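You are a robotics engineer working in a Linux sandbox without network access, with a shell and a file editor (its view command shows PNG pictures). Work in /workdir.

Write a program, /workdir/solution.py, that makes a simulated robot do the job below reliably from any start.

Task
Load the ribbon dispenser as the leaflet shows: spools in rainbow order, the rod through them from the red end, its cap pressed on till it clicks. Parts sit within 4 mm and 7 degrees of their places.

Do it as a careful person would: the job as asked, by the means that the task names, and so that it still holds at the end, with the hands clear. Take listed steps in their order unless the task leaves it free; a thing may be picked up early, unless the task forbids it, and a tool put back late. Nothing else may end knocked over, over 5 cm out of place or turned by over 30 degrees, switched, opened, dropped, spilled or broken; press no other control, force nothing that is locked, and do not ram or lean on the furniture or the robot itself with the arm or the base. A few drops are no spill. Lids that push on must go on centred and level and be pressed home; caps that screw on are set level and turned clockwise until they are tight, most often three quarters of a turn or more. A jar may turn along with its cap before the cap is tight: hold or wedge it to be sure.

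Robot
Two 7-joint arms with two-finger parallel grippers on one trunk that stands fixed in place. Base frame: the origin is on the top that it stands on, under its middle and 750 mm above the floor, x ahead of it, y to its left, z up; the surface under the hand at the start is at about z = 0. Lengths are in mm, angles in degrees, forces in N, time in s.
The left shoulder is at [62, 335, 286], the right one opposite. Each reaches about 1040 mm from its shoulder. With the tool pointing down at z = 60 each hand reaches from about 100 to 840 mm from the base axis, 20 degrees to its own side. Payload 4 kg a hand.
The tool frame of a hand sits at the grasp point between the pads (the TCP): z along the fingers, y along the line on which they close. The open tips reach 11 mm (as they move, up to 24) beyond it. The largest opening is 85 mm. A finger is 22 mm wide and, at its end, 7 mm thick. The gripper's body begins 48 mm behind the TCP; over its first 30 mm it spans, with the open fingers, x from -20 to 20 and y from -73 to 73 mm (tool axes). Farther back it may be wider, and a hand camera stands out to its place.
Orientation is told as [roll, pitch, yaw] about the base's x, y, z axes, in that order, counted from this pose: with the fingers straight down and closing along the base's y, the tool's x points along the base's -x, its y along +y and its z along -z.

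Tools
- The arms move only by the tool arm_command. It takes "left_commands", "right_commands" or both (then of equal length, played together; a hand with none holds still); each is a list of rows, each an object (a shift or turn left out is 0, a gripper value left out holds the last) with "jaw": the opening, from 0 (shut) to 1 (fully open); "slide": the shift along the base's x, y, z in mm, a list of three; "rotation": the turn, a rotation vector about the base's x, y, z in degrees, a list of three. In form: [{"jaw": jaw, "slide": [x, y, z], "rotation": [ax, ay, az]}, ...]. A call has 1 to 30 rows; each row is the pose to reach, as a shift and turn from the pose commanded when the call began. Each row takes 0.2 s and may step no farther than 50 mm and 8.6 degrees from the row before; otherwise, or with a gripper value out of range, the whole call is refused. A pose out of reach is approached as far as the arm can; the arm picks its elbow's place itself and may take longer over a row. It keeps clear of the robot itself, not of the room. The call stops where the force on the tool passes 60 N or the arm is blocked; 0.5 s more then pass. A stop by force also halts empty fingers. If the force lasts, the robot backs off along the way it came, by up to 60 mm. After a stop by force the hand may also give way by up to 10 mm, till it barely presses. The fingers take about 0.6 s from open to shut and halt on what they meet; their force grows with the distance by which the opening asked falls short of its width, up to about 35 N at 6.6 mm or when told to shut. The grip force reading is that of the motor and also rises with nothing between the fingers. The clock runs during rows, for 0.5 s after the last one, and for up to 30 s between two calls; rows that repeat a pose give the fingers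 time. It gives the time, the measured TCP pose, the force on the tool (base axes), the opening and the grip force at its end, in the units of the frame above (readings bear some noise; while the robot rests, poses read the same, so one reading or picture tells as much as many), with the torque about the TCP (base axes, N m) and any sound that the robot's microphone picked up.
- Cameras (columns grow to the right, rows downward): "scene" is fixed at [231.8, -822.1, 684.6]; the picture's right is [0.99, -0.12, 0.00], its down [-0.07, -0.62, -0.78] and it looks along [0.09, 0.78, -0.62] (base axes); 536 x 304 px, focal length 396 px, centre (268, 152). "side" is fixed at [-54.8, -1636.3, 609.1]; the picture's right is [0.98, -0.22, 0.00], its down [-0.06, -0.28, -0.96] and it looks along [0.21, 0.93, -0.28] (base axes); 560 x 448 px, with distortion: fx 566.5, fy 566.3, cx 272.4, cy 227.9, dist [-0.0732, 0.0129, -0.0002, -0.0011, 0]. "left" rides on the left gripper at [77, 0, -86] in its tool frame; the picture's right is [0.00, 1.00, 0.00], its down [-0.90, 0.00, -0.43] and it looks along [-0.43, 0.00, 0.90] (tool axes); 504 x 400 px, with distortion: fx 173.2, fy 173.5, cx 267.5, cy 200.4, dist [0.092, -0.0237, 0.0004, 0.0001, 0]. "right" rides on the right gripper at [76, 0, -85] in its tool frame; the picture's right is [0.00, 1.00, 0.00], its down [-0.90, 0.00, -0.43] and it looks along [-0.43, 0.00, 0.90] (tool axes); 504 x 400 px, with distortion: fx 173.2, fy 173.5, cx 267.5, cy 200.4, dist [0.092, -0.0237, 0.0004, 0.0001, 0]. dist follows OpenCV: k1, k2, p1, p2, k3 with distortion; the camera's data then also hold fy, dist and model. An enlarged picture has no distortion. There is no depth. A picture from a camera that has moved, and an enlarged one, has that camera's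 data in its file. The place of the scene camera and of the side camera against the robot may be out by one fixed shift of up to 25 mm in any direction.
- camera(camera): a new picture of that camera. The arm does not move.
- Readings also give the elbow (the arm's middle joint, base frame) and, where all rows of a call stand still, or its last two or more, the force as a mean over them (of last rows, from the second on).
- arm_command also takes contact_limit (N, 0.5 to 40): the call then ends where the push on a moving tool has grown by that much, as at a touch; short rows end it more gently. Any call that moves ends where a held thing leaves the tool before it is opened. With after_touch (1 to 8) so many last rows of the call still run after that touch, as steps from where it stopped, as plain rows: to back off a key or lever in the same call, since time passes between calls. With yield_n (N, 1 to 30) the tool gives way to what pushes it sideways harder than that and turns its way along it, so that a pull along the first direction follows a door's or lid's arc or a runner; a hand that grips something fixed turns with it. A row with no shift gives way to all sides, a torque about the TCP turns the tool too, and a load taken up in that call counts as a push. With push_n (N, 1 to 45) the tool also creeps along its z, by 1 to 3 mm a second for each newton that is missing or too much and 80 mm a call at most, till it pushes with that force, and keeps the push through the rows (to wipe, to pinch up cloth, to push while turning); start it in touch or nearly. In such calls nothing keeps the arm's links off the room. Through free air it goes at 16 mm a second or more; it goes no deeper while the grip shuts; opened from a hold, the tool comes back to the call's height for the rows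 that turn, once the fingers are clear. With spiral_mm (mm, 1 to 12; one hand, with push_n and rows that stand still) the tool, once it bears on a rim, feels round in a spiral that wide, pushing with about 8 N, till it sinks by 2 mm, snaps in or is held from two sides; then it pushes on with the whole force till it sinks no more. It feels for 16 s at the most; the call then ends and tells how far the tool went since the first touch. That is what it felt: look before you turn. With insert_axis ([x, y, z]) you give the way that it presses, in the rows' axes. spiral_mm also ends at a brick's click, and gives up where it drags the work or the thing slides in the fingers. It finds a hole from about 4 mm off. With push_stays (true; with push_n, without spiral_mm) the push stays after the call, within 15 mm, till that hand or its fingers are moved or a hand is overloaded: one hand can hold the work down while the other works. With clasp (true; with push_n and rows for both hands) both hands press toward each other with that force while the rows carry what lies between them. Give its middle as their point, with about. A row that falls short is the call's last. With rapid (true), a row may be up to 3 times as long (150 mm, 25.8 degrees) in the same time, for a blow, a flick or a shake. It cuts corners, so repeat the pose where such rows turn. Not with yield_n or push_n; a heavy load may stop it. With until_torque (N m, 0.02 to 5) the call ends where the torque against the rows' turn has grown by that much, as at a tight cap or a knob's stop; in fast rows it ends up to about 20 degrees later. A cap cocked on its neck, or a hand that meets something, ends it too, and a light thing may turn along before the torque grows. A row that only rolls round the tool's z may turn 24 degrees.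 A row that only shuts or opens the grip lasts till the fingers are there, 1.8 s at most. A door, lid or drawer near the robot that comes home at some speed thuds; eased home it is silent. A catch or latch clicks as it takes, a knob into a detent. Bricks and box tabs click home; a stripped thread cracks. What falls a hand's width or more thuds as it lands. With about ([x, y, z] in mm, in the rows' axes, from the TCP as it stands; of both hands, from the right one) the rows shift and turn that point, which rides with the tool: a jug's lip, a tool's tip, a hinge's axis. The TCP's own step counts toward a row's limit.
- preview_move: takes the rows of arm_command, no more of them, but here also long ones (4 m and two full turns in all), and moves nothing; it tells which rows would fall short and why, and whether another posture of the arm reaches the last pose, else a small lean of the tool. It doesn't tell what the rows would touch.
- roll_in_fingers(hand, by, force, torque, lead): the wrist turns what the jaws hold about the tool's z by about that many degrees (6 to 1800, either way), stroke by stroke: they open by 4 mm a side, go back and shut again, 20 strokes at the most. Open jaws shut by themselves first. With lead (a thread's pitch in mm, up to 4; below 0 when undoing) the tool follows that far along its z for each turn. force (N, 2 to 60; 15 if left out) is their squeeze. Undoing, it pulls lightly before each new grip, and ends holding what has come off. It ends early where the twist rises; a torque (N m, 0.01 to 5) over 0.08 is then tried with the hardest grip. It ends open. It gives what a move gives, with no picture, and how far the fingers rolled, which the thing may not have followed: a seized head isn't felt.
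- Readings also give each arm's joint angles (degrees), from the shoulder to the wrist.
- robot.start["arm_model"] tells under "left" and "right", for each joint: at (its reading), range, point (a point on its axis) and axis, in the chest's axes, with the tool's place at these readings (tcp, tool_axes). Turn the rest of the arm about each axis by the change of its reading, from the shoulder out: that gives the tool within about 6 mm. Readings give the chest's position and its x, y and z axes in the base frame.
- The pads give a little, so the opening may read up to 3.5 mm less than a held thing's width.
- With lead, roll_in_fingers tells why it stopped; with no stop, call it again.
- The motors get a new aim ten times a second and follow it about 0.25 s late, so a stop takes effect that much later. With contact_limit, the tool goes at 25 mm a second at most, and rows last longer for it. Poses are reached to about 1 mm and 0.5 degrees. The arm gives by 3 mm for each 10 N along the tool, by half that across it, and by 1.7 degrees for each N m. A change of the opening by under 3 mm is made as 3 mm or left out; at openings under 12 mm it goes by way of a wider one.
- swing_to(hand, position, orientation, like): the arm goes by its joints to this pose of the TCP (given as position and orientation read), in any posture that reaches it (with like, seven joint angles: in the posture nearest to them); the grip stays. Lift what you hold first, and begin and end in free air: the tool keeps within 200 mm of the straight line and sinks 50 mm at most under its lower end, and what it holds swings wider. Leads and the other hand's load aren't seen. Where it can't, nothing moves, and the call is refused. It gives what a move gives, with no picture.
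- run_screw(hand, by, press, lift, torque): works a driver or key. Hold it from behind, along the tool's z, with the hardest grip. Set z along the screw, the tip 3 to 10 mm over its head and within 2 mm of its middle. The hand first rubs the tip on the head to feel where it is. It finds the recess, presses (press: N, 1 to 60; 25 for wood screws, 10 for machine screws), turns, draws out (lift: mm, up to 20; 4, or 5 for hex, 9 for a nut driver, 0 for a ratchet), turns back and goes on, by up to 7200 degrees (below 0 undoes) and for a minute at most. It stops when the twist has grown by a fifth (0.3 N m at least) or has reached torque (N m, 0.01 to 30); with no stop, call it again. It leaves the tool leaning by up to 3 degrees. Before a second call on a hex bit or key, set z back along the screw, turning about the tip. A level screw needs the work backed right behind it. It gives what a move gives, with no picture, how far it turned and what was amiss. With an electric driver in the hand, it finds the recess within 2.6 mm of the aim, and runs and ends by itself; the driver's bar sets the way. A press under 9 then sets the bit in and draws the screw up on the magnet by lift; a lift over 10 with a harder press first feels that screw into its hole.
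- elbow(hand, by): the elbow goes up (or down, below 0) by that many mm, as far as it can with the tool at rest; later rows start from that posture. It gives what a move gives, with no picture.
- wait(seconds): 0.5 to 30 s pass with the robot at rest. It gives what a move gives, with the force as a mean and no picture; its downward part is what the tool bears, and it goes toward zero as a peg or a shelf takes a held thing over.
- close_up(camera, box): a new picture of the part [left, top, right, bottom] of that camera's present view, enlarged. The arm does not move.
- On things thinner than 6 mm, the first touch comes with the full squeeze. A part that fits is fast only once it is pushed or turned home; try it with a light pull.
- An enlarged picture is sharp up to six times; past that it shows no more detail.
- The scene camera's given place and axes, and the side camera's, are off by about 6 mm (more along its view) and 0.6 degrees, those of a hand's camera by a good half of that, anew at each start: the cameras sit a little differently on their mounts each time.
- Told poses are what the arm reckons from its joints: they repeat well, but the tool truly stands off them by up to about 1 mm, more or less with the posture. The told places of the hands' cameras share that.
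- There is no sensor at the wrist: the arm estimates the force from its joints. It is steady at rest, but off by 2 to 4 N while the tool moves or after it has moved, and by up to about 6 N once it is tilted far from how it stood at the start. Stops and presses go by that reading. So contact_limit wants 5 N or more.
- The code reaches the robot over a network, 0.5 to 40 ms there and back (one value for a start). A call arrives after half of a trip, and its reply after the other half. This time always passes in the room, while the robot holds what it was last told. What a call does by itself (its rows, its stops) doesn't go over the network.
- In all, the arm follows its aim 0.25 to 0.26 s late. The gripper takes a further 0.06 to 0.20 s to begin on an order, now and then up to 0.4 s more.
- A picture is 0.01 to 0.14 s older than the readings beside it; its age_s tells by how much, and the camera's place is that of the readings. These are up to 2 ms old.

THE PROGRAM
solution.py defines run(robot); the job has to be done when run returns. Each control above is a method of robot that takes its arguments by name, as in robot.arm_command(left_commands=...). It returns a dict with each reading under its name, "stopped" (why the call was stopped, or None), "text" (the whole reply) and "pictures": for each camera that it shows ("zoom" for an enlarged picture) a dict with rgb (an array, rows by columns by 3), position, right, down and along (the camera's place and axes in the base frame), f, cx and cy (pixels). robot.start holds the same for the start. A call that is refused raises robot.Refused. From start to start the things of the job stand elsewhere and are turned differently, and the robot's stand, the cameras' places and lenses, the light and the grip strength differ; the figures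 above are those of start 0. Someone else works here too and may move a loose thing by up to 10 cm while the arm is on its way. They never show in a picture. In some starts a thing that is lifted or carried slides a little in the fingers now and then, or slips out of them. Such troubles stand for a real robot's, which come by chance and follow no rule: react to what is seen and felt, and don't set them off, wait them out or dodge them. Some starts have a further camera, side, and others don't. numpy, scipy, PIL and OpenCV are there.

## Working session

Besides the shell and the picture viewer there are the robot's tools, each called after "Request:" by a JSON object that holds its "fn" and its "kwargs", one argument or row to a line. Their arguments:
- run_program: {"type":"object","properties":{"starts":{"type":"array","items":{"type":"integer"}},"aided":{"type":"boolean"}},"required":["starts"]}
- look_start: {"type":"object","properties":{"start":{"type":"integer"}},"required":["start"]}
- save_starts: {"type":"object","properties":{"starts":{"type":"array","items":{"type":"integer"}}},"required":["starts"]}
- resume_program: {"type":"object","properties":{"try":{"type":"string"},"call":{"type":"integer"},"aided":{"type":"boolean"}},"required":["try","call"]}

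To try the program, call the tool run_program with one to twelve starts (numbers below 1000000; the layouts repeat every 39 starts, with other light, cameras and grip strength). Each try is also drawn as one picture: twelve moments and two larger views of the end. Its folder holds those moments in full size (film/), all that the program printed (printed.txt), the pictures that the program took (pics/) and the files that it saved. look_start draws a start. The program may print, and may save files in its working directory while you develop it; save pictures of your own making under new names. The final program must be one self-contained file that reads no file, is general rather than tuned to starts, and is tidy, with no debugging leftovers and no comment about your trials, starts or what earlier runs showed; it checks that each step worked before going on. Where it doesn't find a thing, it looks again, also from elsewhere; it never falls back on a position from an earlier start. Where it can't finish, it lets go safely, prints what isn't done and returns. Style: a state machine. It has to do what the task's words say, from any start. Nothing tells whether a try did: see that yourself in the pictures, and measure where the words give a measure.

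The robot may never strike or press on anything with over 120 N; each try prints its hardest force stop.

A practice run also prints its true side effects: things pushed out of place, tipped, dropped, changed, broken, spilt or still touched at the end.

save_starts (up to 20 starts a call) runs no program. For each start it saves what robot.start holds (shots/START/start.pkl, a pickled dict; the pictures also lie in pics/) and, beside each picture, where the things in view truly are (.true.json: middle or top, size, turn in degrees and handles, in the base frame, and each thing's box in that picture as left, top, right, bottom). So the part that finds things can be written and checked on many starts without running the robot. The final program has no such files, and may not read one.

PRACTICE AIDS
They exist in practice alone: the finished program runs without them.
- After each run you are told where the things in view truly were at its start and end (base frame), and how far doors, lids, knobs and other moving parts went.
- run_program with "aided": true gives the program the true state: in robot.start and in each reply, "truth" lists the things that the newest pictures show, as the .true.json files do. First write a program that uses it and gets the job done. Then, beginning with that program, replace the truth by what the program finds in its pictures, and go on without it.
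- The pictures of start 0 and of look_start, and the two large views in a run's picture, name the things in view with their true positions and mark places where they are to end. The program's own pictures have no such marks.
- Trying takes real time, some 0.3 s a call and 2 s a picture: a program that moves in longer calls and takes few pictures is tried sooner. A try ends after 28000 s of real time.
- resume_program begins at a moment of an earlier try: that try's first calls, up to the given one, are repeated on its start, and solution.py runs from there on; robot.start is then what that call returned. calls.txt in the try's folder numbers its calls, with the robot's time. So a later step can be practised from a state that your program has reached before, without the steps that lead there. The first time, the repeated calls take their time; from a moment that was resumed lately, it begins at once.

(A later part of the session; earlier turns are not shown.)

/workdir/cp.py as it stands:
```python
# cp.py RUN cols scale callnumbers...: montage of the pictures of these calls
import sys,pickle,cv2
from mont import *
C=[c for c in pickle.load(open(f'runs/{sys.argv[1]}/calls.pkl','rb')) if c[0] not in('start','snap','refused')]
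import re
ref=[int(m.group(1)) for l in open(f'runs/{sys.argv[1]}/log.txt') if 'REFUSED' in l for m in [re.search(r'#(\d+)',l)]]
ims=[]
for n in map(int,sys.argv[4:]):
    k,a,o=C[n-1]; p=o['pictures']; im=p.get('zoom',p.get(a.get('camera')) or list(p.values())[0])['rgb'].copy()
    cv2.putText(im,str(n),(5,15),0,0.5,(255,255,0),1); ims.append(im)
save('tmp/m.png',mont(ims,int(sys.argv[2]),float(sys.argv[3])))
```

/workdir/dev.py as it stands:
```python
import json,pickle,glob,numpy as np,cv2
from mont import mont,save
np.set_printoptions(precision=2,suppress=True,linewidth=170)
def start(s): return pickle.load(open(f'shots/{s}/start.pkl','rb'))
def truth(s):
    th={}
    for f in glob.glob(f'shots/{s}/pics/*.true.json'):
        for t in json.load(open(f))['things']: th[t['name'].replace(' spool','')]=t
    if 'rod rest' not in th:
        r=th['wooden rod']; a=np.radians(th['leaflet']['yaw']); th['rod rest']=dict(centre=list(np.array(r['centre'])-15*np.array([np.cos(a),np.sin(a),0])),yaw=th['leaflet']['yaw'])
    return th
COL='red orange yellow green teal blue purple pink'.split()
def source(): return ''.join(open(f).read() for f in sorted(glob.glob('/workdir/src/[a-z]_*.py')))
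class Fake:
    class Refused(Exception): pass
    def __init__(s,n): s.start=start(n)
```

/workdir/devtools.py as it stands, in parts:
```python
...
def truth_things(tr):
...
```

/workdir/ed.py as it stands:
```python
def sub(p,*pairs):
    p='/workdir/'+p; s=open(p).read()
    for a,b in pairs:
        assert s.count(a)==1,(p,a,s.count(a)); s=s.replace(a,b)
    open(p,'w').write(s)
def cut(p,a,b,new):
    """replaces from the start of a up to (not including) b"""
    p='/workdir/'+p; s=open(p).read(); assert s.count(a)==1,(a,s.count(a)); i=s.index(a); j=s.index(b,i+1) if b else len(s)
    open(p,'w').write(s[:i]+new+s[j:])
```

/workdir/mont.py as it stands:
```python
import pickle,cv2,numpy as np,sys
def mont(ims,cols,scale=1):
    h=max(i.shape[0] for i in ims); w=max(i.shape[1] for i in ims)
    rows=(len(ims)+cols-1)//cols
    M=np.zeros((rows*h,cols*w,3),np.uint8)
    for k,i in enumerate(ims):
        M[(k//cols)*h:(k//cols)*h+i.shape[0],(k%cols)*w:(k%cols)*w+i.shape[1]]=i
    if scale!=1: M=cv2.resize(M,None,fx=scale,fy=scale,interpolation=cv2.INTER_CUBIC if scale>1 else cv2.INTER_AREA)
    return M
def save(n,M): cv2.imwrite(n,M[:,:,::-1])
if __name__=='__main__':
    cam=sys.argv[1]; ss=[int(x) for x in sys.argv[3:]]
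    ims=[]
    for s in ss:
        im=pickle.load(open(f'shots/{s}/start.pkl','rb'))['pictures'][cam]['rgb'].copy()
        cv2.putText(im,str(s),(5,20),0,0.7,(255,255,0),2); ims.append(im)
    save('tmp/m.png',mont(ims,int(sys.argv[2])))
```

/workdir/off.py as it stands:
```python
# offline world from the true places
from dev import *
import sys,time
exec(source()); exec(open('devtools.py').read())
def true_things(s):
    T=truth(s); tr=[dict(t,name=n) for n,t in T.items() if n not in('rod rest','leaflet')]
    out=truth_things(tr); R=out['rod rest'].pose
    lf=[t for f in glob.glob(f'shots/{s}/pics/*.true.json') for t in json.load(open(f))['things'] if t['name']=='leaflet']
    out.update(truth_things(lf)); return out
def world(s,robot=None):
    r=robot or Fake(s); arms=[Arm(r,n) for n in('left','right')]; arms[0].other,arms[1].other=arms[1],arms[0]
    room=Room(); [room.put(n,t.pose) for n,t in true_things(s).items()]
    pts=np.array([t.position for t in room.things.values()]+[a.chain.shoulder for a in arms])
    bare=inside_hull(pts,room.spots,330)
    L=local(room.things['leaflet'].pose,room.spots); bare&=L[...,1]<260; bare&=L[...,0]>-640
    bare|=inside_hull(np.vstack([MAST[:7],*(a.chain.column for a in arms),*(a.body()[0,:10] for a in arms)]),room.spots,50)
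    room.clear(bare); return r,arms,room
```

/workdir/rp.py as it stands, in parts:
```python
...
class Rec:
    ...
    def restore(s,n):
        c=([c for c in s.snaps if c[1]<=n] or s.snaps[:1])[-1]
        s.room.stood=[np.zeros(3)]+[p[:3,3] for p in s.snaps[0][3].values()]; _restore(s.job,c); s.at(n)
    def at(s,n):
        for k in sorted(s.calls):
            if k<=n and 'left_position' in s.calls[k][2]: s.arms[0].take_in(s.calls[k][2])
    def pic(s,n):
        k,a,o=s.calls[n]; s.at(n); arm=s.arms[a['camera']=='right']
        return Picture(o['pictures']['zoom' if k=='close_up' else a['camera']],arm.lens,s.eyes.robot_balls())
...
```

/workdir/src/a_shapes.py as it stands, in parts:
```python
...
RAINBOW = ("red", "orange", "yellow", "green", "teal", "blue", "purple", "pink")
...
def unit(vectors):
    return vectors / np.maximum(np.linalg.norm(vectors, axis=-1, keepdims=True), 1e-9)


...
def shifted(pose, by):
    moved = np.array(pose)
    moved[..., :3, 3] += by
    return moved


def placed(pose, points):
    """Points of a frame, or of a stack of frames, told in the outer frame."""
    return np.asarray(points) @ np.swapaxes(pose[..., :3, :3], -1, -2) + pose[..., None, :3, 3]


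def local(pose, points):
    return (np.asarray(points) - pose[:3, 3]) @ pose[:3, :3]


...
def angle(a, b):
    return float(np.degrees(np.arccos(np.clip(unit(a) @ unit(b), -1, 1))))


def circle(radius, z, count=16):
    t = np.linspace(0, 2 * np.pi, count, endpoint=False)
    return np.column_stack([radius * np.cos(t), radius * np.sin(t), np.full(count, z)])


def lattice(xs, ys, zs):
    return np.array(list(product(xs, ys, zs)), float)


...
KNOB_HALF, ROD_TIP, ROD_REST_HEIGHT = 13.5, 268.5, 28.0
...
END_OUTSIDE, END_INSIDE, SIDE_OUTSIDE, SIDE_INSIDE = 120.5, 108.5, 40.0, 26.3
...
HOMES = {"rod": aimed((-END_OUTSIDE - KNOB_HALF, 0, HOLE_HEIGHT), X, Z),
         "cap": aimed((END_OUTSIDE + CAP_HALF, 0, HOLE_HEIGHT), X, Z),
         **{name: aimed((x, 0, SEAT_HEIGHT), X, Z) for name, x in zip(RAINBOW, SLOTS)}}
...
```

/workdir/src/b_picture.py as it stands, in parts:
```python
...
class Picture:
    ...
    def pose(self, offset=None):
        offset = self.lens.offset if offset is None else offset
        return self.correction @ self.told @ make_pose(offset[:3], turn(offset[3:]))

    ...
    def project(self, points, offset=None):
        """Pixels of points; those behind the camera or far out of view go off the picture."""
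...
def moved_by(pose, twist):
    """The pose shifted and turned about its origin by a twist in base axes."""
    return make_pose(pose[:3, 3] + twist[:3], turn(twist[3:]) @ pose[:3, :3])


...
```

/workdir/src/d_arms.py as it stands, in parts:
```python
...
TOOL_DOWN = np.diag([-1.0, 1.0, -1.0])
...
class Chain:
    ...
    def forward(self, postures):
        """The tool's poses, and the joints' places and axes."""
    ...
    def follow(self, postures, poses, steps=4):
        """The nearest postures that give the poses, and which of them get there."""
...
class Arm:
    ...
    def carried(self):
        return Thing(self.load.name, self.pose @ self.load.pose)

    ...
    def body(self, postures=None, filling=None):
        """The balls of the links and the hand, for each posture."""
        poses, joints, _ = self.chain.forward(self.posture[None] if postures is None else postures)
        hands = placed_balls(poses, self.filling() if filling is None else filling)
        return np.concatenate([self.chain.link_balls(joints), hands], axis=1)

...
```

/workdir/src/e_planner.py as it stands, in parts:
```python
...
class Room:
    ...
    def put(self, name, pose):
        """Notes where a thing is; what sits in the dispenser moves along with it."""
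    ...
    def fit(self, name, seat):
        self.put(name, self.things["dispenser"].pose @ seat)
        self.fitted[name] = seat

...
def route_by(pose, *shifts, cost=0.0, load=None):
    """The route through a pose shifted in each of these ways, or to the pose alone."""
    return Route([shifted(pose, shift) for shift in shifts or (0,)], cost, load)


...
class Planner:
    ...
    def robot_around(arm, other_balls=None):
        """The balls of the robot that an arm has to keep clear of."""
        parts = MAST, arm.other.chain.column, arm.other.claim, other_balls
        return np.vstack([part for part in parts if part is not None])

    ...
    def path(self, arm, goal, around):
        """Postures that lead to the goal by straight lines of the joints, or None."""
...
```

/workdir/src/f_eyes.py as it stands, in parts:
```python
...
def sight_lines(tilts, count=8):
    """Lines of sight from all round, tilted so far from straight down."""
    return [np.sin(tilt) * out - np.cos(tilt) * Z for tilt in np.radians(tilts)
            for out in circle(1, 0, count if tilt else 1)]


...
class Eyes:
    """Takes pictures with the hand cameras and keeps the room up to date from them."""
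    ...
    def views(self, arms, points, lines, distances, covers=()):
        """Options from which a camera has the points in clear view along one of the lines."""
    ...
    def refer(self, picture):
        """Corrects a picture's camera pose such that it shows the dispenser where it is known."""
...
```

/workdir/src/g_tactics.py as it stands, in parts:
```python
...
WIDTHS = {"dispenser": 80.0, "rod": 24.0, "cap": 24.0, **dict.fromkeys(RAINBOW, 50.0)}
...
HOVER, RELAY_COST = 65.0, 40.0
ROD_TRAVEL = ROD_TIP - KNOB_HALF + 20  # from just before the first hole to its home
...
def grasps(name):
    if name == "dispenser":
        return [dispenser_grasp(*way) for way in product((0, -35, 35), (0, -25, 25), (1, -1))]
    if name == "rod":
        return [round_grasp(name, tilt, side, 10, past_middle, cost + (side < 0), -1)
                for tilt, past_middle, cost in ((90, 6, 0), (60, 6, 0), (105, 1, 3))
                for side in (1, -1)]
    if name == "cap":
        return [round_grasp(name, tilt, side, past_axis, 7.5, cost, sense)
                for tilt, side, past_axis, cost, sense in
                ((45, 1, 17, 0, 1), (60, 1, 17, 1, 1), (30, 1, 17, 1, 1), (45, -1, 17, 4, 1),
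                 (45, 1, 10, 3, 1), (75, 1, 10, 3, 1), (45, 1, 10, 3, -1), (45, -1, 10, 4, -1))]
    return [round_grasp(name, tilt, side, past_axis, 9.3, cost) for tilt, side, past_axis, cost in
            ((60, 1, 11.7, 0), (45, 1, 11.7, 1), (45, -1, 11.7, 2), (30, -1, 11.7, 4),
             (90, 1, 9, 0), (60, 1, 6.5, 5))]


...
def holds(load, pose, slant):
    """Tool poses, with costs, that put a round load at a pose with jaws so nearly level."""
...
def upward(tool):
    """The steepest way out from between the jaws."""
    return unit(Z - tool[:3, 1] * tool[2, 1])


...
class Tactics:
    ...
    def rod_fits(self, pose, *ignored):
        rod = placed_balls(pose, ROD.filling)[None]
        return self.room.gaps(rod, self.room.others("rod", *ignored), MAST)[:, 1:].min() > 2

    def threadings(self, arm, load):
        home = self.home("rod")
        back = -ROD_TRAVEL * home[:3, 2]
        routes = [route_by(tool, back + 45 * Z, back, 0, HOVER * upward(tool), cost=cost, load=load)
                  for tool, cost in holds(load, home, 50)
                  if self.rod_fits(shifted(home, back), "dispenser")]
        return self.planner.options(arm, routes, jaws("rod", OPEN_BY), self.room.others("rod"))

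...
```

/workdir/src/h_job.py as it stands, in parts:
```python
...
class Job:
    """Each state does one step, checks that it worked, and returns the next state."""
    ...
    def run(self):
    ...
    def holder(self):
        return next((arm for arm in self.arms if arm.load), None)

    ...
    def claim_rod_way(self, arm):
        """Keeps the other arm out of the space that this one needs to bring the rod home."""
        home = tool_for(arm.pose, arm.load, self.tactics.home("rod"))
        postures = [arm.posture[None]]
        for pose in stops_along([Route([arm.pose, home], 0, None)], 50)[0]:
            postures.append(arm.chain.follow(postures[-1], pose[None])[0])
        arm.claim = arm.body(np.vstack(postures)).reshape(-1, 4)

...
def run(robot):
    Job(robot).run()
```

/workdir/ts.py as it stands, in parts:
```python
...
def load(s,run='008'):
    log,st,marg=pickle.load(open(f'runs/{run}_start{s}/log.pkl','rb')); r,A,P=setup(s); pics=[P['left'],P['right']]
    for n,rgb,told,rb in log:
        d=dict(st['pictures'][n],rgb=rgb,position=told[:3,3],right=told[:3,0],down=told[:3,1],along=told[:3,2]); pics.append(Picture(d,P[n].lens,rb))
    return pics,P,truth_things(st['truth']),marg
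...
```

View /workdir/runs/012_start23/film.png

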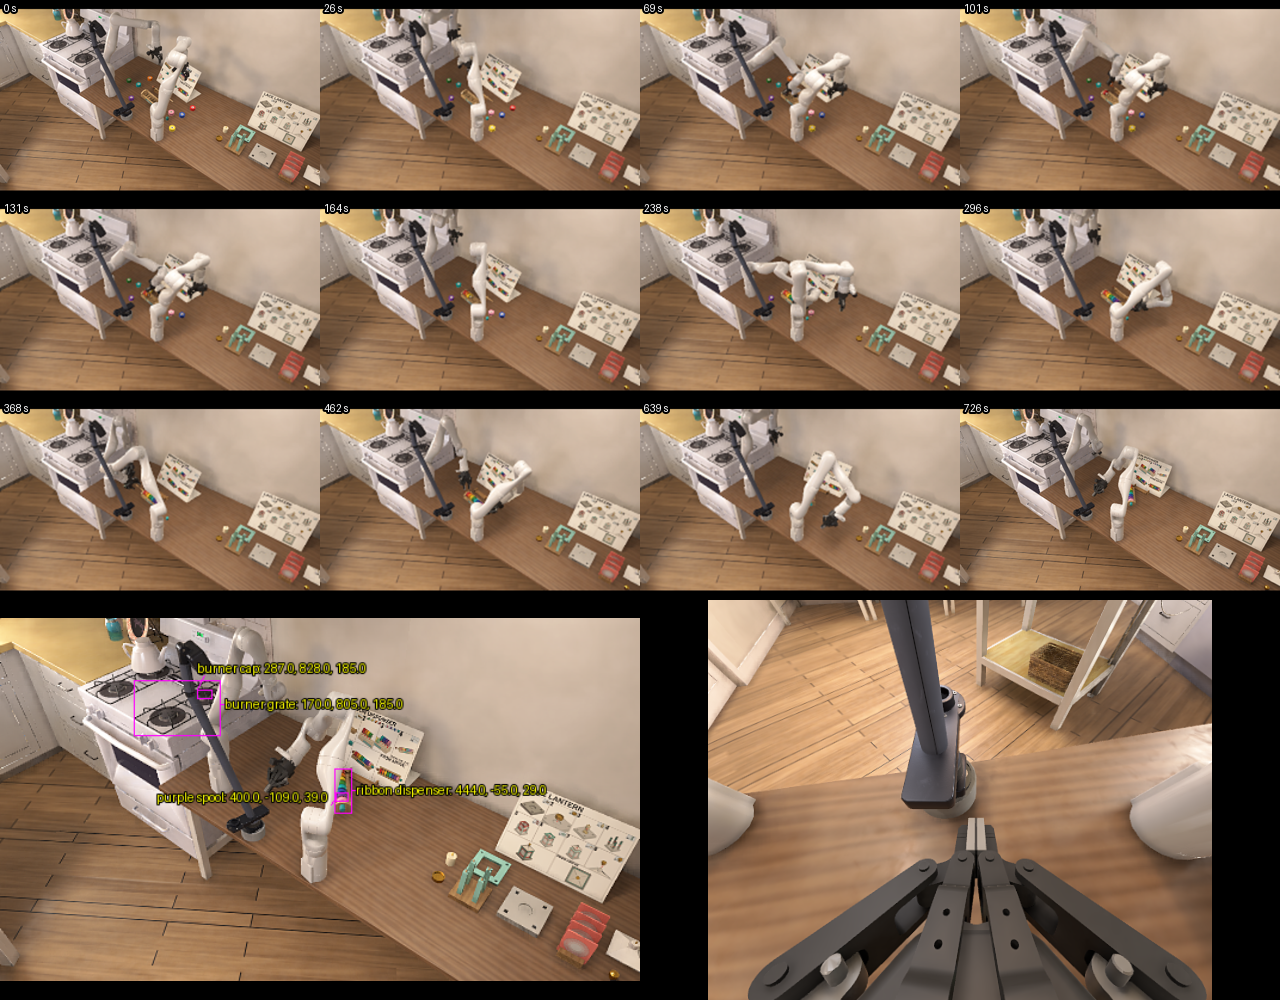

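```bash
cd /workdir && cat > tmp/t3.py <<'EOF'
from rp import *
r=Rec('012_start23')
o=r.calls[276][2]; print([k for k in o if k not in('pictures',)]); print(o.get('heard'), o['text'][-300:]); print([t for t in r.calls[184][2]['truth'] if 'rod' in t['name']][:1])
for n in range(172,248):
    k,a,o=r.calls[n]
    T={t['name']:t for t in o.get('truth',[])}
    if k in('camera',) and 'wooden rod' in T:
        r.at(n); arm=r.arms[0]; d=truth_things(o['truth']).get('dispenser') or d
        c=np.array(T['wooden rod']['centre'])
        print(n,'tool',local(d.pose,arm.pose[:3,3]),'rod-c',local(d.pose,c),'in tool',local(arm.pose,c),T['wooden rod']['yaw'],np.array(T['wooden rod']['size']),'disp',np.array(T['ribbon dispenser']['centre']),T['ribbon dispenser']['yaw'],[int(T[s+' spool']['centre'][2]) for s in RAINBOW if s+' spool' in T], arm.force)
EOF
./py tmp/t3.py; ./py cp.py 012_start23 3 0.6 181 184 187 192 195 198 208 210 274
```

```text
['stopped', 'text', 'time_s', 'left_position', 'left_orientation', 'left_force', 'left_moment', 'left_finger_gap', 'left_finger_force', 'left_joint angles', 'left_elbow', 'right_position', 'right_orientation', 'right_force', 'right_moment', 'right_finger_gap', 'right_finger_force', 'right_joint angles', 'right_elbow', "right joints allow a turn about the tool's z of", 'chest position', 'chest axes', 'heard', 'truth']
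snap t_finger_force: 24.9
right_joint angles: [-16.5, 51.4, -7.0, 126.8, 131.4, -48.7, 134.1]
right_elbow: [374.0, -428.0, 548.9]
right joints allow a turn about the tool's z of: [340.0, -80.0]
chest position: [-0.2, -0.1, 286.0]
chest axes: [[1.0, 0.0, 0.0], [0.0, 1.0, 0.0], [0.0, 0.0, 1.0]]
heard: snap
[{'name': 'wooden rod', 'centre': [280.0, 284.0, 78.0], 'size': [24.0, 24.0, 282.0], 'yaw': 172.0, 'tilt': 93, 'foot_top_z': [56.0, 101.0]}]
172 tool [-143.2  135.6  107.1] rod-c [  0. 115.  28.] in tool [-83.    0.4 142.5] 180.0 [ 24.  24. 282.] disp [284.   3.  29.] -90.0 [39, 39, 39, 40, 39, 39, 40, 40] [-0.1  1.   0.5]
180 tool [-421.6    6.8   98.9] rod-c [-281.   -4.   78.] in tool [-110.1    1.7   90.5] 172.0 [ 24.  24. 282.] disp [284.   3.  29.] -90.0 [39, 39, 39, 40, 39, 39, 40, 40] [-1.4  0.5  0.9]
183 tool [-421.6    6.8   99. ] rod-c [-281.   -4.   78.] in tool [-110.1    1.8   90.6] 172.0 [ 24.  24. 282.] disp [284.   3.  29.] -90.0 [39, 39, 39, 40, 39, 39, 40, 40] [-1.6  0.5  1.2]
191 tool [-423.4    6.5   95.7] rod-c [-282.   -4.   76.] in tool [-107.7    1.6   94.2] 172.0 [ 24.  24. 282.] disp [284.   3.  29.] -90.0 [39, 39, 39, 40, 39, 39, 40, 40] [-2.8  1.9  1. ]
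194 tool [-423.4    6.5   95.8] rod-c [-282.   -4.   76.] in tool [-107.7    1.6   94.3] 172.0 [ 24.  24. 282.] disp [284.   3.  29.] -90.0 [39, 39, 39, 40, 39, 39, 40, 40] [-2.8  1.8  0.7]
200 tool [-389.8    9.    50.5] rod-c [-247.    0.   38.] in tool [-108.1    0.6   94.5] -179.0 [ 24.  24. 282.] disp [284.   3.  29.] -90.0 [39, 39, 39, 40, 39, 39, 40, 40] [0.  1.8 0.6]
202 tool [-354.     8.9   51.1] rod-c [-211.    1.   39.] in tool [-108.4    0.4   94.4] -179.0 [ 24.  24. 282.] disp [284.   3.  29.] -90.0 [39, 39, 39, 40, 39, 39, 40, 40] [-1.4  1.2  1.9]
204 tool [-310.1    8.5   50.6] rod-c [-167.    0.   39.] in tool [-108.5   -0.4   94.3] -178.0 [ 24.  24. 282.] disp [284.   3.  29.] -90.0 [39, 39, 39, 40, 39, 39, 40, 40] [-0.8  0.2  0.6]
206 tool [-259.6    9.8   50.6] rod-c [-117.    1.   40.] in tool [-108.5   -1.1   93.6] -177.0 [ 24.  24. 282.] disp [284.   3.  29.] -90.0 [39, 39, 40, 41, 41, 39, 40, 40] [-1.5  2.4 -0.9]
208 tool [-210.3    5.9   50.5] rod-c [-67.   -0.2  41. ] in tool [-109.4   -1.1   93.2] -176.0 [ 24.  24. 282.] disp [284.   2.  29.] -91.0 [39, 39, 40, 41, 42, 41, 42, 40] [-0.9  1.1  0.7]
210 tool [-197.     6.1   50.9] rod-c [-54.    0.1  41. ] in tool [-109.7    0.1   92.5] -177.0 [ 24.  24. 282.] disp [285. -33.  29.] -91.0 [39, 39, 39, 40, 41, 41, 43, 40] [-1.4  2.5 -0.1]
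215 tool [-423.3    6.7   95.5] rod-c [-281.    -0.9   84. ] in tool [-107.6   -0.4   94. ] -179.0 [ 24.  24. 282.] disp [285. -33.  29.] -91.0 [39, 39, 39, 39, 39, 40, 40, 40] [-1.2  1.7  0.2]
218 tool [-423.3    6.7   95.5] rod-c [-281.    -0.9   84. ] in tool [-107.6   -0.4   94. ] -179.0 [ 24.  24. 282.] disp [285. -33.  29.] -91.0 [39, 39, 39, 39, 39, 40, 40, 40] [-1.2  1.7  0.3]
226 tool [-425.5    4.1   96.2] rod-c [-283.    -2.9   82. ] in tool [-107.9    0.5   94.4] 179.0 [ 24.  24. 282.] disp [285. -33.  29.] -91.0 [39, 39, 39, 39, 39, 40, 40, 40] [-1.   0.7  1.6]
229 tool [-425.5    4.1   96.2] rod-c [-283.    -2.9   82. ] in tool [-107.9    0.5   94.4] 178.0 [ 24.  24. 282.] disp [285. -33.  29.] -91.0 [39, 39, 39, 39, 39, 40, 40, 40] [-1.   0.9  1.7]
235 tool [-389.2    8.1   52.8] rod-c [-247.     0.7   39. ] in tool [-107.1    0.5   94.7] 179.0 [ 24.  24. 282.] disp [285. -33.  29.] -91.0 [39, 39, 39, 39, 39, 40, 40, 40] [-0.9  1.6  1.7]
237 tool [-354.4    7.7   51.7] rod-c [-212.     0.3   39. ] in tool [-107.8   -0.2   94.2] 180.0 [ 24.  24. 282.] disp [285. -33.  29.] -91.0 [39, 39, 39, 39, 39, 40, 40, 40] [-1.7  2.   1.6]
239 tool [-308.2    8.5   53.4] rod-c [-166.     0.1   39. ] in tool [-107.2   -0.4   94.8] 179.0 [ 24.  24. 282.] disp [285. -33.  29.] -91.0 [39, 39, 39, 39, 39, 40, 40, 40] [-1.8  2.1 -0.5]
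241 tool [-259.8    7.7   51.4] rod-c [-117.   -0.   40.] in tool [-109.    -1.    93.2] -179.0 [ 24.  24. 282.] disp [285. -33.  29.] -91.0 [39, 39, 39, 40, 40, 40, 40, 39] [-0.2  2.1 -1.4]
243 tool [-209.7    8.4   52.1] rod-c [-67.    0.8  41. ] in tool [-108.9   -0.8   93.2] -179.0 [ 24.  24. 282.] disp [286. -34.  29.] -91.0 [39, 39, 39, 39, 39, 40, 40, 39] [-1.   1.4  1.1]
245 tool [-161.9    7.3   52.7] rod-c [-19.    0.3  40. ] in tool [-107.6   -1.4   95. ] 179.0 [ 24.  24. 282.] disp [286. -34.  29.] -92.0 [39, 39, 39, 39, 39, 39, 39, 40] [-0.8  1.3  0.7]
247 tool [-148.2    7.7   53. ] rod-c [-6.   0.8 40. ] in tool [-107.8   -0.1   93.8] 178.0 [ 24.  24. 282.] disp [286. -34.  29.] -92.0 [39, 39, 39, 39, 39, 39, 39, 40] [-2.4  1.9  4.5]
```

View /workdir/tmp/m.png

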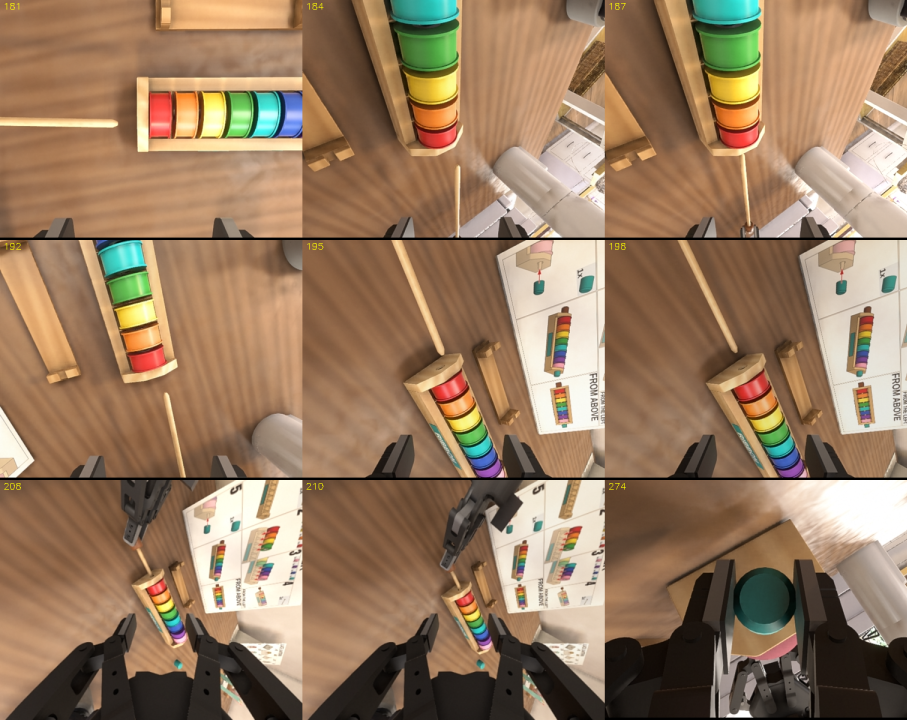

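```bash
cd /workdir && grep -h "hold.*'rod'" runs/011_start23/log.txt | cut -c1-150; cat > tmp/t4.py <<'EOF'
from rp import *
from mont import *
r=Rec('012_start23'); ims=[]
def wall(n,x,sgn):
    r.restore(n); p=r.pic(n); r.eyes.refer(p); D=r.room.things['dispenser'].pose
    ys,zs=np.meshgrid(np.arange(-25,25,.125),np.arange(62,17,-.125)); pts=placed(D,np.stack([np.full(ys.shape,x),ys,zs],-1).reshape(-1,3)).reshape(*ys.shape,3)
    im=cv2.remap(p.rgb,p.project(pts).astype(np.float32),None,cv2.INTER_CUBIC); im=cv2.normalize(im,None,0,255,cv2.NORM_MINMAX)
    for q in circle(6.5,0,24): cv2.circle(im,(int((q[0]+25)*8),int((62-39.4-q[1])*8)),1,(0,255,255),-1)
    cv2.putText(im,str(n),(5,15),0,0.5,(255,255,0),1); return im
for n in (195,198,230): ims.append(wall(n,-120.5,1))
for n in (255,272): ims.append(wall(n,120.5,1))
ims.append(wall(50,108.5,1))
save('tmp/m.png',mont(ims,3,1))
EOF
./py tmp/t4.py
```

```text
 363.8 #193   hold [('dispenser', 0.92, 201), ('rod', 0.91, 133)] [ 1.  -0.5  0.1] 0.2Traceback (most recent call last):
  File "/workdir/tmp/t4.py", line 12, in <module>
    ims.append(wall(50,108.5,1))
               ~~~~^^^^^^^^^^^^
  File "/workdir/tmp/t4.py", line 5, in wall
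    r.restore(n); p=r.pic(n); r.eyes.refer(p); D=r.room.things['dispenser'].pose
                    ~~~~~^^^
  File "/workdir/rp.py", line 27, in pic
    k,a,o=s.calls[n]; s.at(n); arm=s.arms[a['camera']=='right']
                                          ~^^^^^^^^^^
KeyError: 'camera'
```

View /workdir/tmp/m.png

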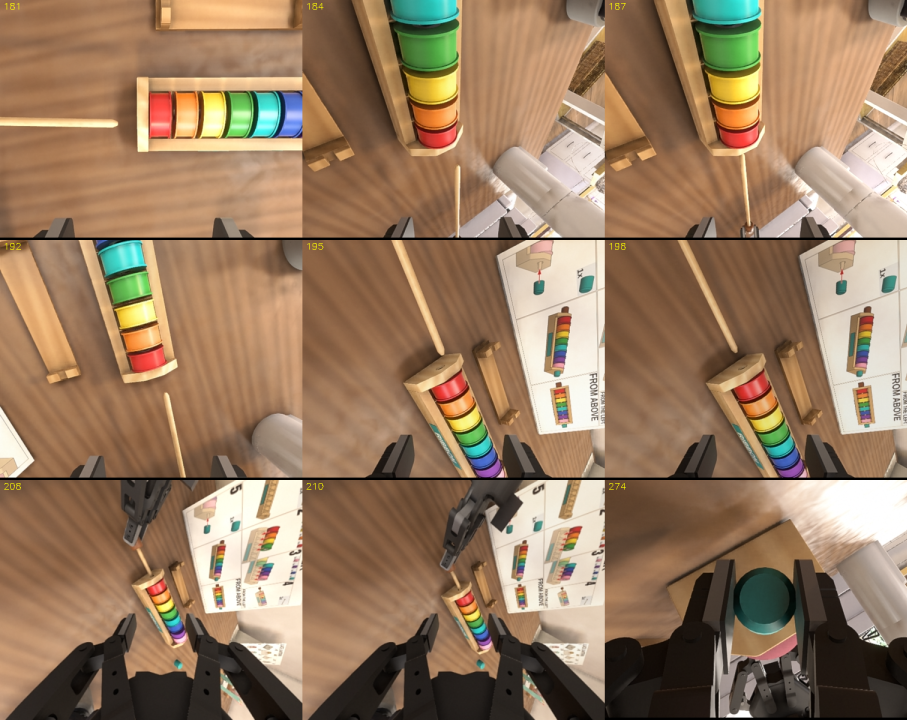

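```bash
cd /workdir && sed -i 's/^ims.append(wall(50,108.5,1))/L=[n for n in r.looks() if 30<n<60]; print(L); ims.append(wall(L[0],-108.5,1))/' tmp/t4.py && ./py tmp/t4.py
```

```text
[35, 39, 47, 53, 57]
```

View /workdir/tmp/m.png

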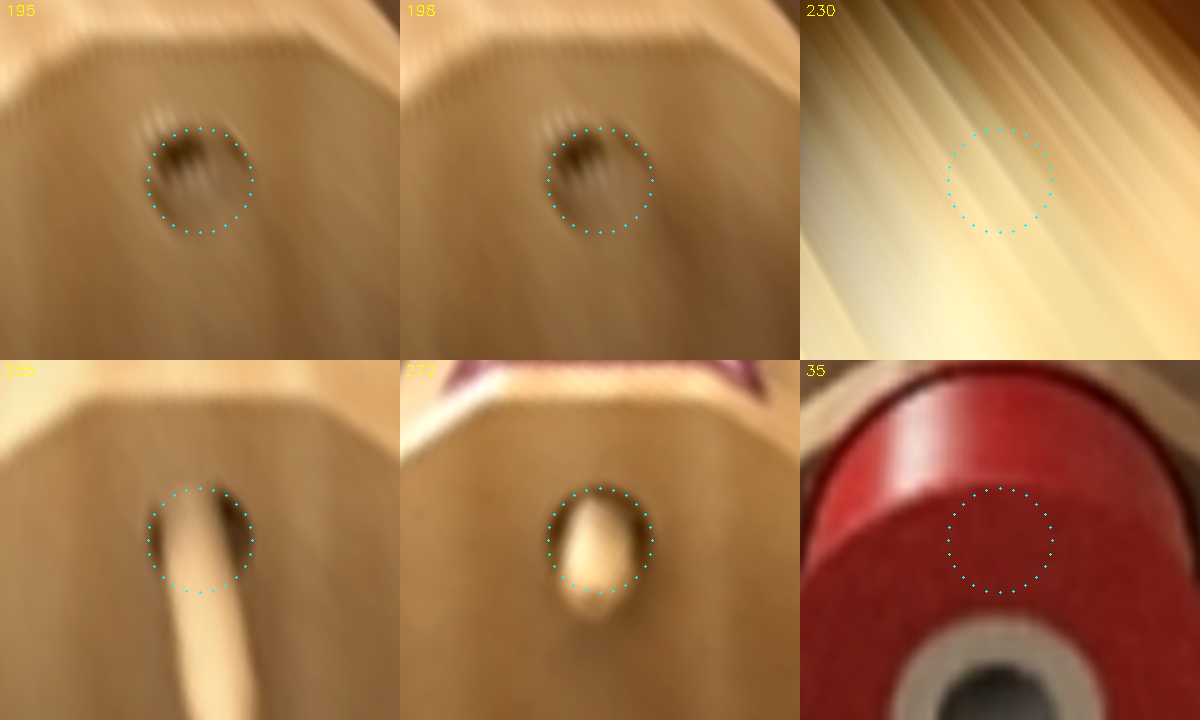

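```bash
cd /workdir && cat dev.py | head -40; cat > tmp/t5.py <<'EOF'
from rp import *
r=Rec('012_start0'); r.restore(174); job=r.job; arm=job.holder; job.claim_rod_way(arm); before=job.dispenser
print(arm.name,arm.posture,arm.chain.forward(arm.posture[None])[1][0,3],arm.other.pose[:3,3],arm.other.posture)
points = np.vstack([placed(arm.carried.pose, [(ROD_TIP - 70) * Z, ROD_TIP * Z]),placed(before, lattice((-END_OUTSIDE, 0), (0,), (65,)))])
v=r.eyes.views([arm.other], points, sight_lines((0, 20, 40, 55), 12), (220, 290)); print(len(v))
for o in v[:8]: print(o.cost,o.route.poses[0][:3,3],o.posture, job.planner.path(o.arm,o.posture,job.planner.robot_around(o.arm)) is not None)
claim=arm.claim; arm.claim=arm.body()[0]
v=r.eyes.views([arm.other], points, sight_lines((0, 20, 40, 55), 12), (220, 290)); print(len(v))
for o in v[:8]: print(o.cost,o.route.poses[0][:3,3],o.posture, job.planner.path(o.arm,o.posture,job.planner.robot_around(o.arm)) is not None)
arm.claim=None
for a in r.arms:
    for g in grasps('rod'): print(a.name,[round(o.cost,1) for o in job.tactics.threadings(a,g.load)[:3]])
EOF
./py tmp/t5.py
```

```text
import json,pickle,glob,numpy as np,cv2
from mont import mont,save
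np.set_printoptions(precision=2,suppress=True,linewidth=170)
def start(s): return pickle.load(open(f'shots/{s}/start.pkl','rb'))
def truth(s):
    th={}
    for f in glob.glob(f'shots/{s}/pics/*.true.json'):
        for t in json.load(open(f))['things']: th[t['name'].replace(' spool','')]=t
    if 'rod rest' not in th:
        r=th['wooden rod']; a=np.radians(th['leaflet']['yaw']); th['rod rest']=dict(centre=list(np.array(r['centre'])-15*np.array([np.cos(a),np.sin(a),0])),yaw=th['leaflet']['yaw'])
    return th
COL='red orange yellow green teal blue purple pink'.split()
def source(): return ''.join(open(f).read() for f in sorted(glob.glob('/workdir/src/[a-z]_*.py')))
class Fake:
    class Refused(Exception): pass
    def __init__(s,n): s.start=start(n)
right [73.7 64.2 -1.7 37.2  1.7 78.8 26.7] [171.6  32.2 469.2] [454.3 473.6 330.1] [ 13.6  18.2  47.2  85.5 -13.3  82.3  14.2]
12
6.187942682017723 [204.7 -19.  130.1] [  98.4   46.4    0.   100.  -139.8  -77.3   26.3] False
6.512653257971108 [204.7 -19.  130.1] [  98.3   46.4    0.   100.    40.2   77.3 -153.6] False
8.022716835241695 [174.7  53.3 219.1] [ 58.   20.9 -64.3 132.1  58.8  75.7 135.8] False
8.45916960972825 [213.7  30.8 165.5] [ 64.9  27.2 -46.3 135.1  71.3  66.5 130. ] False
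7.9591652665565995 [174.7  53.3 219.1] [  58.    20.9  -64.3  132.2 -121.2  -75.6  -44.4] False
8.446911915491686 [213.7  30.8 165.5] [  64.9   27.2  -46.3  135.2 -108.6  -66.5  -50.1] False
9.191444567612283 [174.7  53.3 219.1] [-127.9  -17.8  114.5  135.1   59.6   71.9  138.3] False
9.109018497034551 [174.7  53.3 219.1] [-127.8  -17.8  114.5  135.2 -120.4  -71.8  -41.9] False
40
4.813213822625948 [348.9  59.3 264.6] [ 64.3  24.   42.8  91.6 -24.2  83.2  56.5] False
4.733128822400458 [309.7  78.3 198.8] [ 72.7  20.6  51.8 112.8 -32.1  64.6  38.1] False
4.9480687131848 [309.7  78.3 198.8] [ 33.3  16.    0.  111.5 -16.2  57.1  19.5] False
4.7209996119389634 [317.   33.1 269.9] [ 80.2  21.7  46.3  93.1 -16.4  78.8  -0.9] False
4.803802231727596 [323.6  69.4 200. ] [ 60.1  22.2  49.3 115.5 -45.9  67.9 -46.7] False
4.843748764789626 [333.7  78.3 264.6] [ 73.   18.1  54.9 102.1 -27.9  76.3  33.6] False
4.7506715418235475 [319.1  39.6 269.9] [ 79.9  20.4  49.   95.5 -19.2  77.4 -26.8] False
5.061685629218769 [296.3  45.1 204.1] [ 48.4  19.5   0.  103.5  -2.3  63.3 -17.3] False
left [np.float64(7.8), np.float64(7.6), np.float64(6.8)]
left [np.float64(7.6), np.float64(6.8), np.float64(8.0)]
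left [np.float64(7.0), np.float64(7.7), np.float64(7.7)]
left [np.float64(7.2), np.float64(7.8), np.float64(7.3)]
left [np.float64(7.3), np.float64(7.7), np.float64(8.5)]
left [np.float64(7.6), np.float64(7.3), np.float64(7.7)]
right [np.float64(2.8), np.float64(3.1), np.float64(3.1)]
right [np.float64(3.3), np.float64(3.2), np.float64(3.8)]
right []
right []
right [np.float64(4.3), np.float64(4.6), np.float64(4.5)]
right [np.float64(4.6), np.float64(4.4), np.float64(4.5)]
```

```bash
cd /workdir && cat > tmp/e1.py <<'EOF'
from ed import *
sub('src/g_tactics.py',
('((90, 6, 0), (60, 6, 0), (105, 1, 3))','((90, 8, 0), (60, 8, 0), (105, 2, 3))'),
('''        home = self.home("rod")
        back = -ROD_TRAVEL * home[:3, 2]
        routes = [route_by(tool, back + 45 * Z, back, 0, HOVER * upward(tool), cost=cost, load=load)
                  for tool, cost in holds(load, home, 50)
                  if self.rod_fits(shifted(home, back), "dispenser")]
''','''        """Options for threading the rod; an arm that would fence the other one in costs more."""
        home = self.home("rod")
        back = -ROD_TRAVEL * home[:3, 2]
        crossing = 12 * max(back @ unit(arm.other.chain.shoulder - arm.chain.shoulder), 0) / ROD_TRAVEL
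        routes = [route_by(tool, back + 45 * Z, back, 0, HOVER * upward(tool),
                           cost=cost + crossing, load=load)
                  for tool, cost in holds(load, home, 50)
                  if self.rod_fits(shifted(home, back), "dispenser")]
'''))
open('sim.py','w').write('''# kinematic simulation of the whole job with perfect eyes: sim.py starts...
from off import *
import traceback
VERB='-v' in sys.argv
class Kin(Fake):
    def reply(s):
        o=dict(stopped=None,text='',heard='snap')
        for a in s.job.arms:
            p=a.chain.forward(s.q[a.name][None])[0][0]
            o.update({a.name+'_position':p[:3,3],a.name+'_orientation':Rotation.from_matrix(p[:3,:3]@TOOL_DOWN).as_euler('xyz',degrees=True),a.name+'_joint angles':s.q[a.name],a.name+'_force':np.zeros(3),a.name+'_finger_gap':s.g[a.name]})
        return o
    def swing_to(s,hand,position,orientation,like):
        s.t+=2+np.abs(s.q[hand]-like).max()/40; s.q[hand]=np.array(like); return s.reply()
    def arm_command(s,**k):
        for a in s.job.arms:
            rows=k.get(a.name+'_commands')
            if not rows: continue
            p0=a.chain.forward(s.q[a.name][None])[0][0]; s.t+=.5+.2*len(rows)
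            for r in rows:
                p=moved_by(p0,np.array([*r.get('slide',(0,0,0)),*r.get('rotation',(0,0,0))],float))
                s.q[a.name]=a.chain.follow(s.q[a.name][None],p[None],6)[0][0].clip(*a.chain.limits)
                if 'jaw' in r: s.g[a.name]=r['jaw']*85 or {'brace':24,'relocate':80}.get(s.state,WIDTHS[s.job.part])
        return s.reply()
def look(s,arm):
    p=copy(s.first[arm.name]); p.told=arm.pose@arm.mount; s.album=[*s.album[-5:],p]; s.confirmed=set(s.room.things)
    for n in list(s.room.lost): s.room.put(n,s.room.things[n].pose)
    return p
Eyes.look=look; Eyes.refer=lambda s,p:p; Eyes.close_up=lambda s,arm,*a:look(s,arm); Eyes.at_home=lambda *a:True
Eyes.measure_load=lambda *a:None; Eyes.measure_held_rod=lambda *a:None; Job.survey=lambda s:s.decide
def wrapstate(name):
    g=getattr(Job,name)
    def f(s):
        s.robot.state=name; s.robot.log.append(name+':'+str(s.part)[:3]); t=time.time()
        try: return g(s)
        finally:
            if name in('aim','press') and s.holder: s.robot.log.append(f'[{s.holder.name} {angle(s.holder.load.axis,Z):.0f}]')
            if VERB: print(name,s.part,'%.1fs'%(time.time()-t),[a.pose[:3,3] for a in s.arms])
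    f.__name__=name; setattr(Job,name,f)
for n in 'search find_label inspect fetch set_down relocate seat aim thread brace press recover give_up finish'.split(): wrapstate(n)
def make(n,skip=False):
    r=Kin(n); job=Job(r); r.job=job; r.q={a.name:a.posture for a in job.arms}; r.g=dict(left=85,right=85); r.t=0; r.log=[]
    room=world(n)[2]; job.room.__dict__.update(room.__dict__); job.eyes.label_votes=5
    if skip:
        for s in RAINBOW: job.room.fit(s,HOMES[s])
    return r,job
if __name__=='__main__':
    import io,contextlib
    for n in [int(a) for a in sys.argv[1:] if a.isdigit()]:
        r,job=make(n,'-s' in sys.argv); t=time.time(); out=io.StringIO()
        try:
            with contextlib.redirect_stdout(sys.stdout if VERB else out): job.run()
        except Exception: traceback.print_exc()
        odd=[x for x in r.log if x.split(':')[0] not in('fetch','seat','inspect','thread','finish','aim','brace','press')]
        print(n,'t=%d cpu=%d'%(r.t,time.time()-t),' '.join(odd[:12]),'|',dict(Counter(l for l in out.getvalue().split('\\n') if l and not l.startswith('Done'))) or '',flush=True)
''')
EOF
./py tmp/e1.py; export OMP_NUM_THREADS=1 OPENBLAS_NUM_THREADS=1; (./py sim.py -s $(seq 0 2 38) > tmp/s0.txt 2>&1 &  ./py sim.py -s $(seq 1 2 38) > tmp/s1.txt 2>&1; wait); sort -n tmp/s0.txt tmp/s1.txt | cut -c1-260
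```

```text
0 t=214 cpu=7 [left 90] [right 135] recover:cap [right 135] recover:cap [right 135] recover:cap [right 135] recover:cap [right 135] recover:cap [right 135] | {'press (cap): the cap has not clicked': 8, 'Not done: cap': 1}
1 t=215 cpu=6 [left 105] [right 135] recover:cap [right 135] recover:cap [right 135] recover:cap [right 135] recover:cap [right 135] recover:cap [right 135] | {'press (cap): the cap has not clicked': 8, 'Not done: cap': 1}
2 t=216 cpu=7 [left 105] [right 135] recover:cap [right 135] recover:cap [right 135] recover:cap [right 135] recover:cap [right 135] recover:cap [right 135] | {'press (cap): the cap has not clicked': 8, 'Not done: cap': 1}
3 t=267 cpu=16 relocate:rod [left 90] [right 120] recover:cap [right 120] recover:cap [right 120] recover:cap [right 120] recover:cap [right 120] recover:cap | {'press (cap): the cap has not clicked': 8, 'Not done: cap': 1}
4 t=228 cpu=9 [left 90] [right 135] recover:cap [right 135] recover:cap [right 135] recover:cap [right 135] recover:cap [right 135] recover:cap [right 135] | {'press (cap): the cap has not clicked': 8, 'Not done: cap': 1}
5 t=228 cpu=11 [left 90] [right 135] recover:cap [right 135] recover:cap [right 135] recover:cap [right 135] recover:cap [right 135] recover:cap [right 135] | {'press (cap): the cap has not clicked': 8, 'Not done: cap': 1}
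6 t=225 cpu=9 [left 90] [right 135] recover:cap [right 135] recover:cap [right 135] recover:cap [right 135] recover:cap [right 135] recover:cap [right 135] | {'press (cap): the cap has not clicked': 8, 'Not done: cap': 1}
7 t=222 cpu=8 [left 90] [right 135] recover:cap [right 135] recover:cap [right 135] recover:cap [right 135] recover:cap [right 135] recover:cap [right 135] | {'press (cap): the cap has not clicked': 8, 'Not done: cap': 1}
8 t=216 cpu=7 [left 90] [right 135] recover:cap [right 135] recover:cap [right 135] recover:cap [right 135] recover:cap [right 135] recover:cap [right 135] | {'press (cap): the cap has not clicked': 8, 'Not done: cap': 1}
9 t=275 cpu=154 [left 90] recover:rod [left 90] recover:rod [left 90] recover:rod [left 90] [left 120] recover:cap [left 120] recover:cap [left 120] | {'aim (rod): no arm has a free way there': 3, 'press (cap): the cap has not clicked': 8, 'Not done: cap': 1}
10 t=229 cpu=9 [left 105] [right 135] recover:cap [right 135] recover:cap [right 135] recover:cap [right 135] recover:cap [right 135] recover:cap [right 135] | {'press (cap): the cap has not clicked': 8, 'Not done: cap': 1}
11 t=158 cpu=16 relocate:rod [right 60] [right 135] recover:cap [right 135] recover:cap [right 135] recover:cap [right 135] recover:cap [right 135] recover:cap | {'press (cap): no arm has a free way there': 8, 'Not done: cap': 1}
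12 t=218 cpu=15 [right 60] [right 120] recover:cap [right 120] recover:cap [right 120] recover:cap [right 120] recover:cap [right 120] recover:cap [right 120] | {'press (cap): no arm has a free way there': 1, 'press (cap): the cap has not clicked': 7, 'Not don
13 t=231 cpu=12 [left 90] [right 135] recover:cap [right 135] recover:cap [right 135] recover:cap [right 135] recover:cap [right 135] recover:cap [right 135] | {'press (cap): the cap has not clicked': 8, 'Not done: cap': 1}
14 t=231 cpu=9 [left 90] [right 135] recover:cap [right 135] recover:cap [right 135] recover:cap [right 135] recover:cap [right 135] recover:cap [right 135] | {'press (cap): the cap has not clicked': 8, 'Not done: cap': 1}
15 t=247 cpu=19 relocate:rod [left 90] [right 135] recover:cap [right 135] recover:cap [right 135] recover:cap [right 135] recover:cap [right 135] recover:cap | {'press (cap): the cap has not clicked': 8, 'Not done: cap': 1}
16 t=206 cpu=5 [left 90] [right 135] recover:cap [right 135] recover:cap [right 135] recover:cap [right 135] recover:cap [right 135] recover:cap [right 135] | {'press (cap): the cap has not clicked': 8, 'Not done: cap': 1}
17 t=225 cpu=6 [left 105] [right 135] recover:cap [right 135] recover:cap [right 135] recover:cap [right 135] recover:cap [right 135] recover:cap [right 135] | {'press (cap): the cap has not clicked': 8, 'Not done: cap': 1}
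18 t=219 cpu=6 [left 105] [right 135] recover:cap [right 135] recover:cap [right 135] recover:cap [right 135] recover:cap [right 135] recover:cap [right 135] | {'press (cap): the cap has not clicked': 8, 'Not done: cap': 1}
19 t=234 cpu=11 [left 60] [right 135] recover:cap [right 135] recover:cap [right 135] recover:cap [right 135] recover:cap [right 135] recover:cap [right 135] | {'press (cap): the cap has not clicked': 8, 'Not done: cap': 1}
20 t=289 cpu=31 relocate:rod [left 90] [left 135] recover:cap [left 135] recover:cap [left 135] recover:cap [left 135] recover:cap [left 135] recover:cap | {'press (cap): the cap has not clicked': 7, 'press (cap): no arm has a free way there': 1, 'Not done: ca
21 t=226 cpu=5 [right 105] [left 135] recover:cap [left 135] recover:cap [left 135] recover:cap [left 135] recover:cap [left 135] recover:cap [left 135] | {'press (cap): the cap has not clicked': 8, 'Not done: cap': 1}
22 t=224 cpu=13 [left 90] [right 135] recover:cap [right 135] recover:cap [right 135] recover:cap [right 135] recover:cap [right 135] recover:cap [right 135] | {'press (cap): the cap has not clicked': 8, 'Not done: cap': 1}
23 t=234 cpu=46 [left 90] [right 135] recover:cap [right 135] recover:cap [right 135] recover:cap [right 135] recover:cap [right 135] recover:cap [right 135] | {'press (cap): the cap has not clicked': 8, 'Not done: cap': 1}
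24 t=227 cpu=7 [left 105] [left 135] recover:cap [left 135] recover:cap [left 135] recover:cap [left 135] recover:cap [left 135] recover:cap [left 135] | {'press (cap): the cap has not clicked': 8, 'Not done: cap': 1}
25 t=222 cpu=9 [left 90] [right 135] recover:cap [right 135] recover:cap [right 135] recover:cap [right 135] recover:cap [right 135] recover:cap [right 135] | {'press (cap): the cap has not clicked': 8, 'Not done: cap': 1}
26 t=224 cpu=6 [left 105] [right 135] recover:cap [right 135] recover:cap [right 135] recover:cap [right 135] recover:cap [right 135] recover:cap [right 135] | {'press (cap): the cap has not clicked': 8, 'Not done: cap': 1}
27 t=259 cpu=12 relocate:rod [left 90] [right 120] recover:cap [right 120] recover:cap [right 120] recover:cap [right 120] recover:cap [right 120] recover:cap | {'press (cap): the cap has not clicked': 8, 'Not done: cap': 1}
28 t=157 cpu=48 [right 90] [right 135] recover:cap [right 135] recover:cap [right 135] recover:cap [right 135] recover:cap [right 135] recover:cap [right 135] | {'press (cap): no arm has a free way there': 8, 'Not done: cap': 1}
29 t=224 cpu=16 [left 90] [right 135] recover:cap [right 135] recover:cap [right 135] recover:cap [right 135] recover:cap [right 135] recover:cap [right 135] | {'press (cap): the cap has not clicked': 8, 'Not done: cap': 1}
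30 t=217 cpu=7 [left 90] [right 135] recover:cap [right 135] recover:cap [right 135] recover:cap [right 135] recover:cap [right 135] recover:cap [right 135] | {'press (cap): the cap has not clicked': 8, 'Not done: cap': 1}
31 t=227 cpu=10 [left 90] [right 135] recover:cap [right 135] recover:cap [right 135] recover:cap [right 135] recover:cap [right 135] recover:cap [right 135] | {'press (cap): the cap has not clicked': 8, 'Not done: cap': 1}
32 t=218 cpu=9 [left 90] [right 135] recover:cap [right 135] recover:cap [right 135] recover:cap [right 135] recover:cap [right 135] recover:cap [right 135] | {'press (cap): the cap has not clicked': 8, 'Not done: cap': 1}
33 t=244 cpu=8 relocate:rod [left 90] [right 120] recover:cap [right 120] recover:cap [right 120] recover:cap [right 120] recover:cap [right 120] recover:cap | {'press (cap): the cap has not clicked': 8, 'Not done: cap': 1}
34 t=182 cpu=38 relocate:rod [left 60] [left 120] recover:cap [left 120] recover:cap [left 120] recover:cap [left 120] recover:cap [left 120] recover:cap | {'press (cap): no arm has a free way there': 8, 'Not done: cap': 1}
35 t=233 cpu=6 [left 90] [right 135] recover:cap [right 135] recover:cap [right 135] recover:cap [right 135] recover:cap [right 135] recover:cap [right 135] | {'press (cap): the cap has not clicked': 8, 'Not done: cap': 1}
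36 t=222 cpu=6 [left 90] [right 135] recover:cap [right 135] recover:cap [right 135] recover:cap [right 135] recover:cap [right 135] recover:cap [right 135] | {'press (cap): the cap has not clicked': 8, 'Not done: cap': 1}
37 t=226 cpu=12 [left 90] [right 135] recover:cap [right 135] recover:cap [right 135] recover:cap [right 135] recover:cap [right 135] recover:cap [right 135] | {'press (cap): the cap has not clicked': 8, 'Not done: cap': 1}
38 t=251 cpu=7 [right 90] [left 120] recover:cap [left 120] recover:cap [left 120] recover:cap [left 120] recover:cap [left 120] recover:cap [left 120] | {'press (cap): the cap has not clicked': 8, 'Not done: cap': 1}
```

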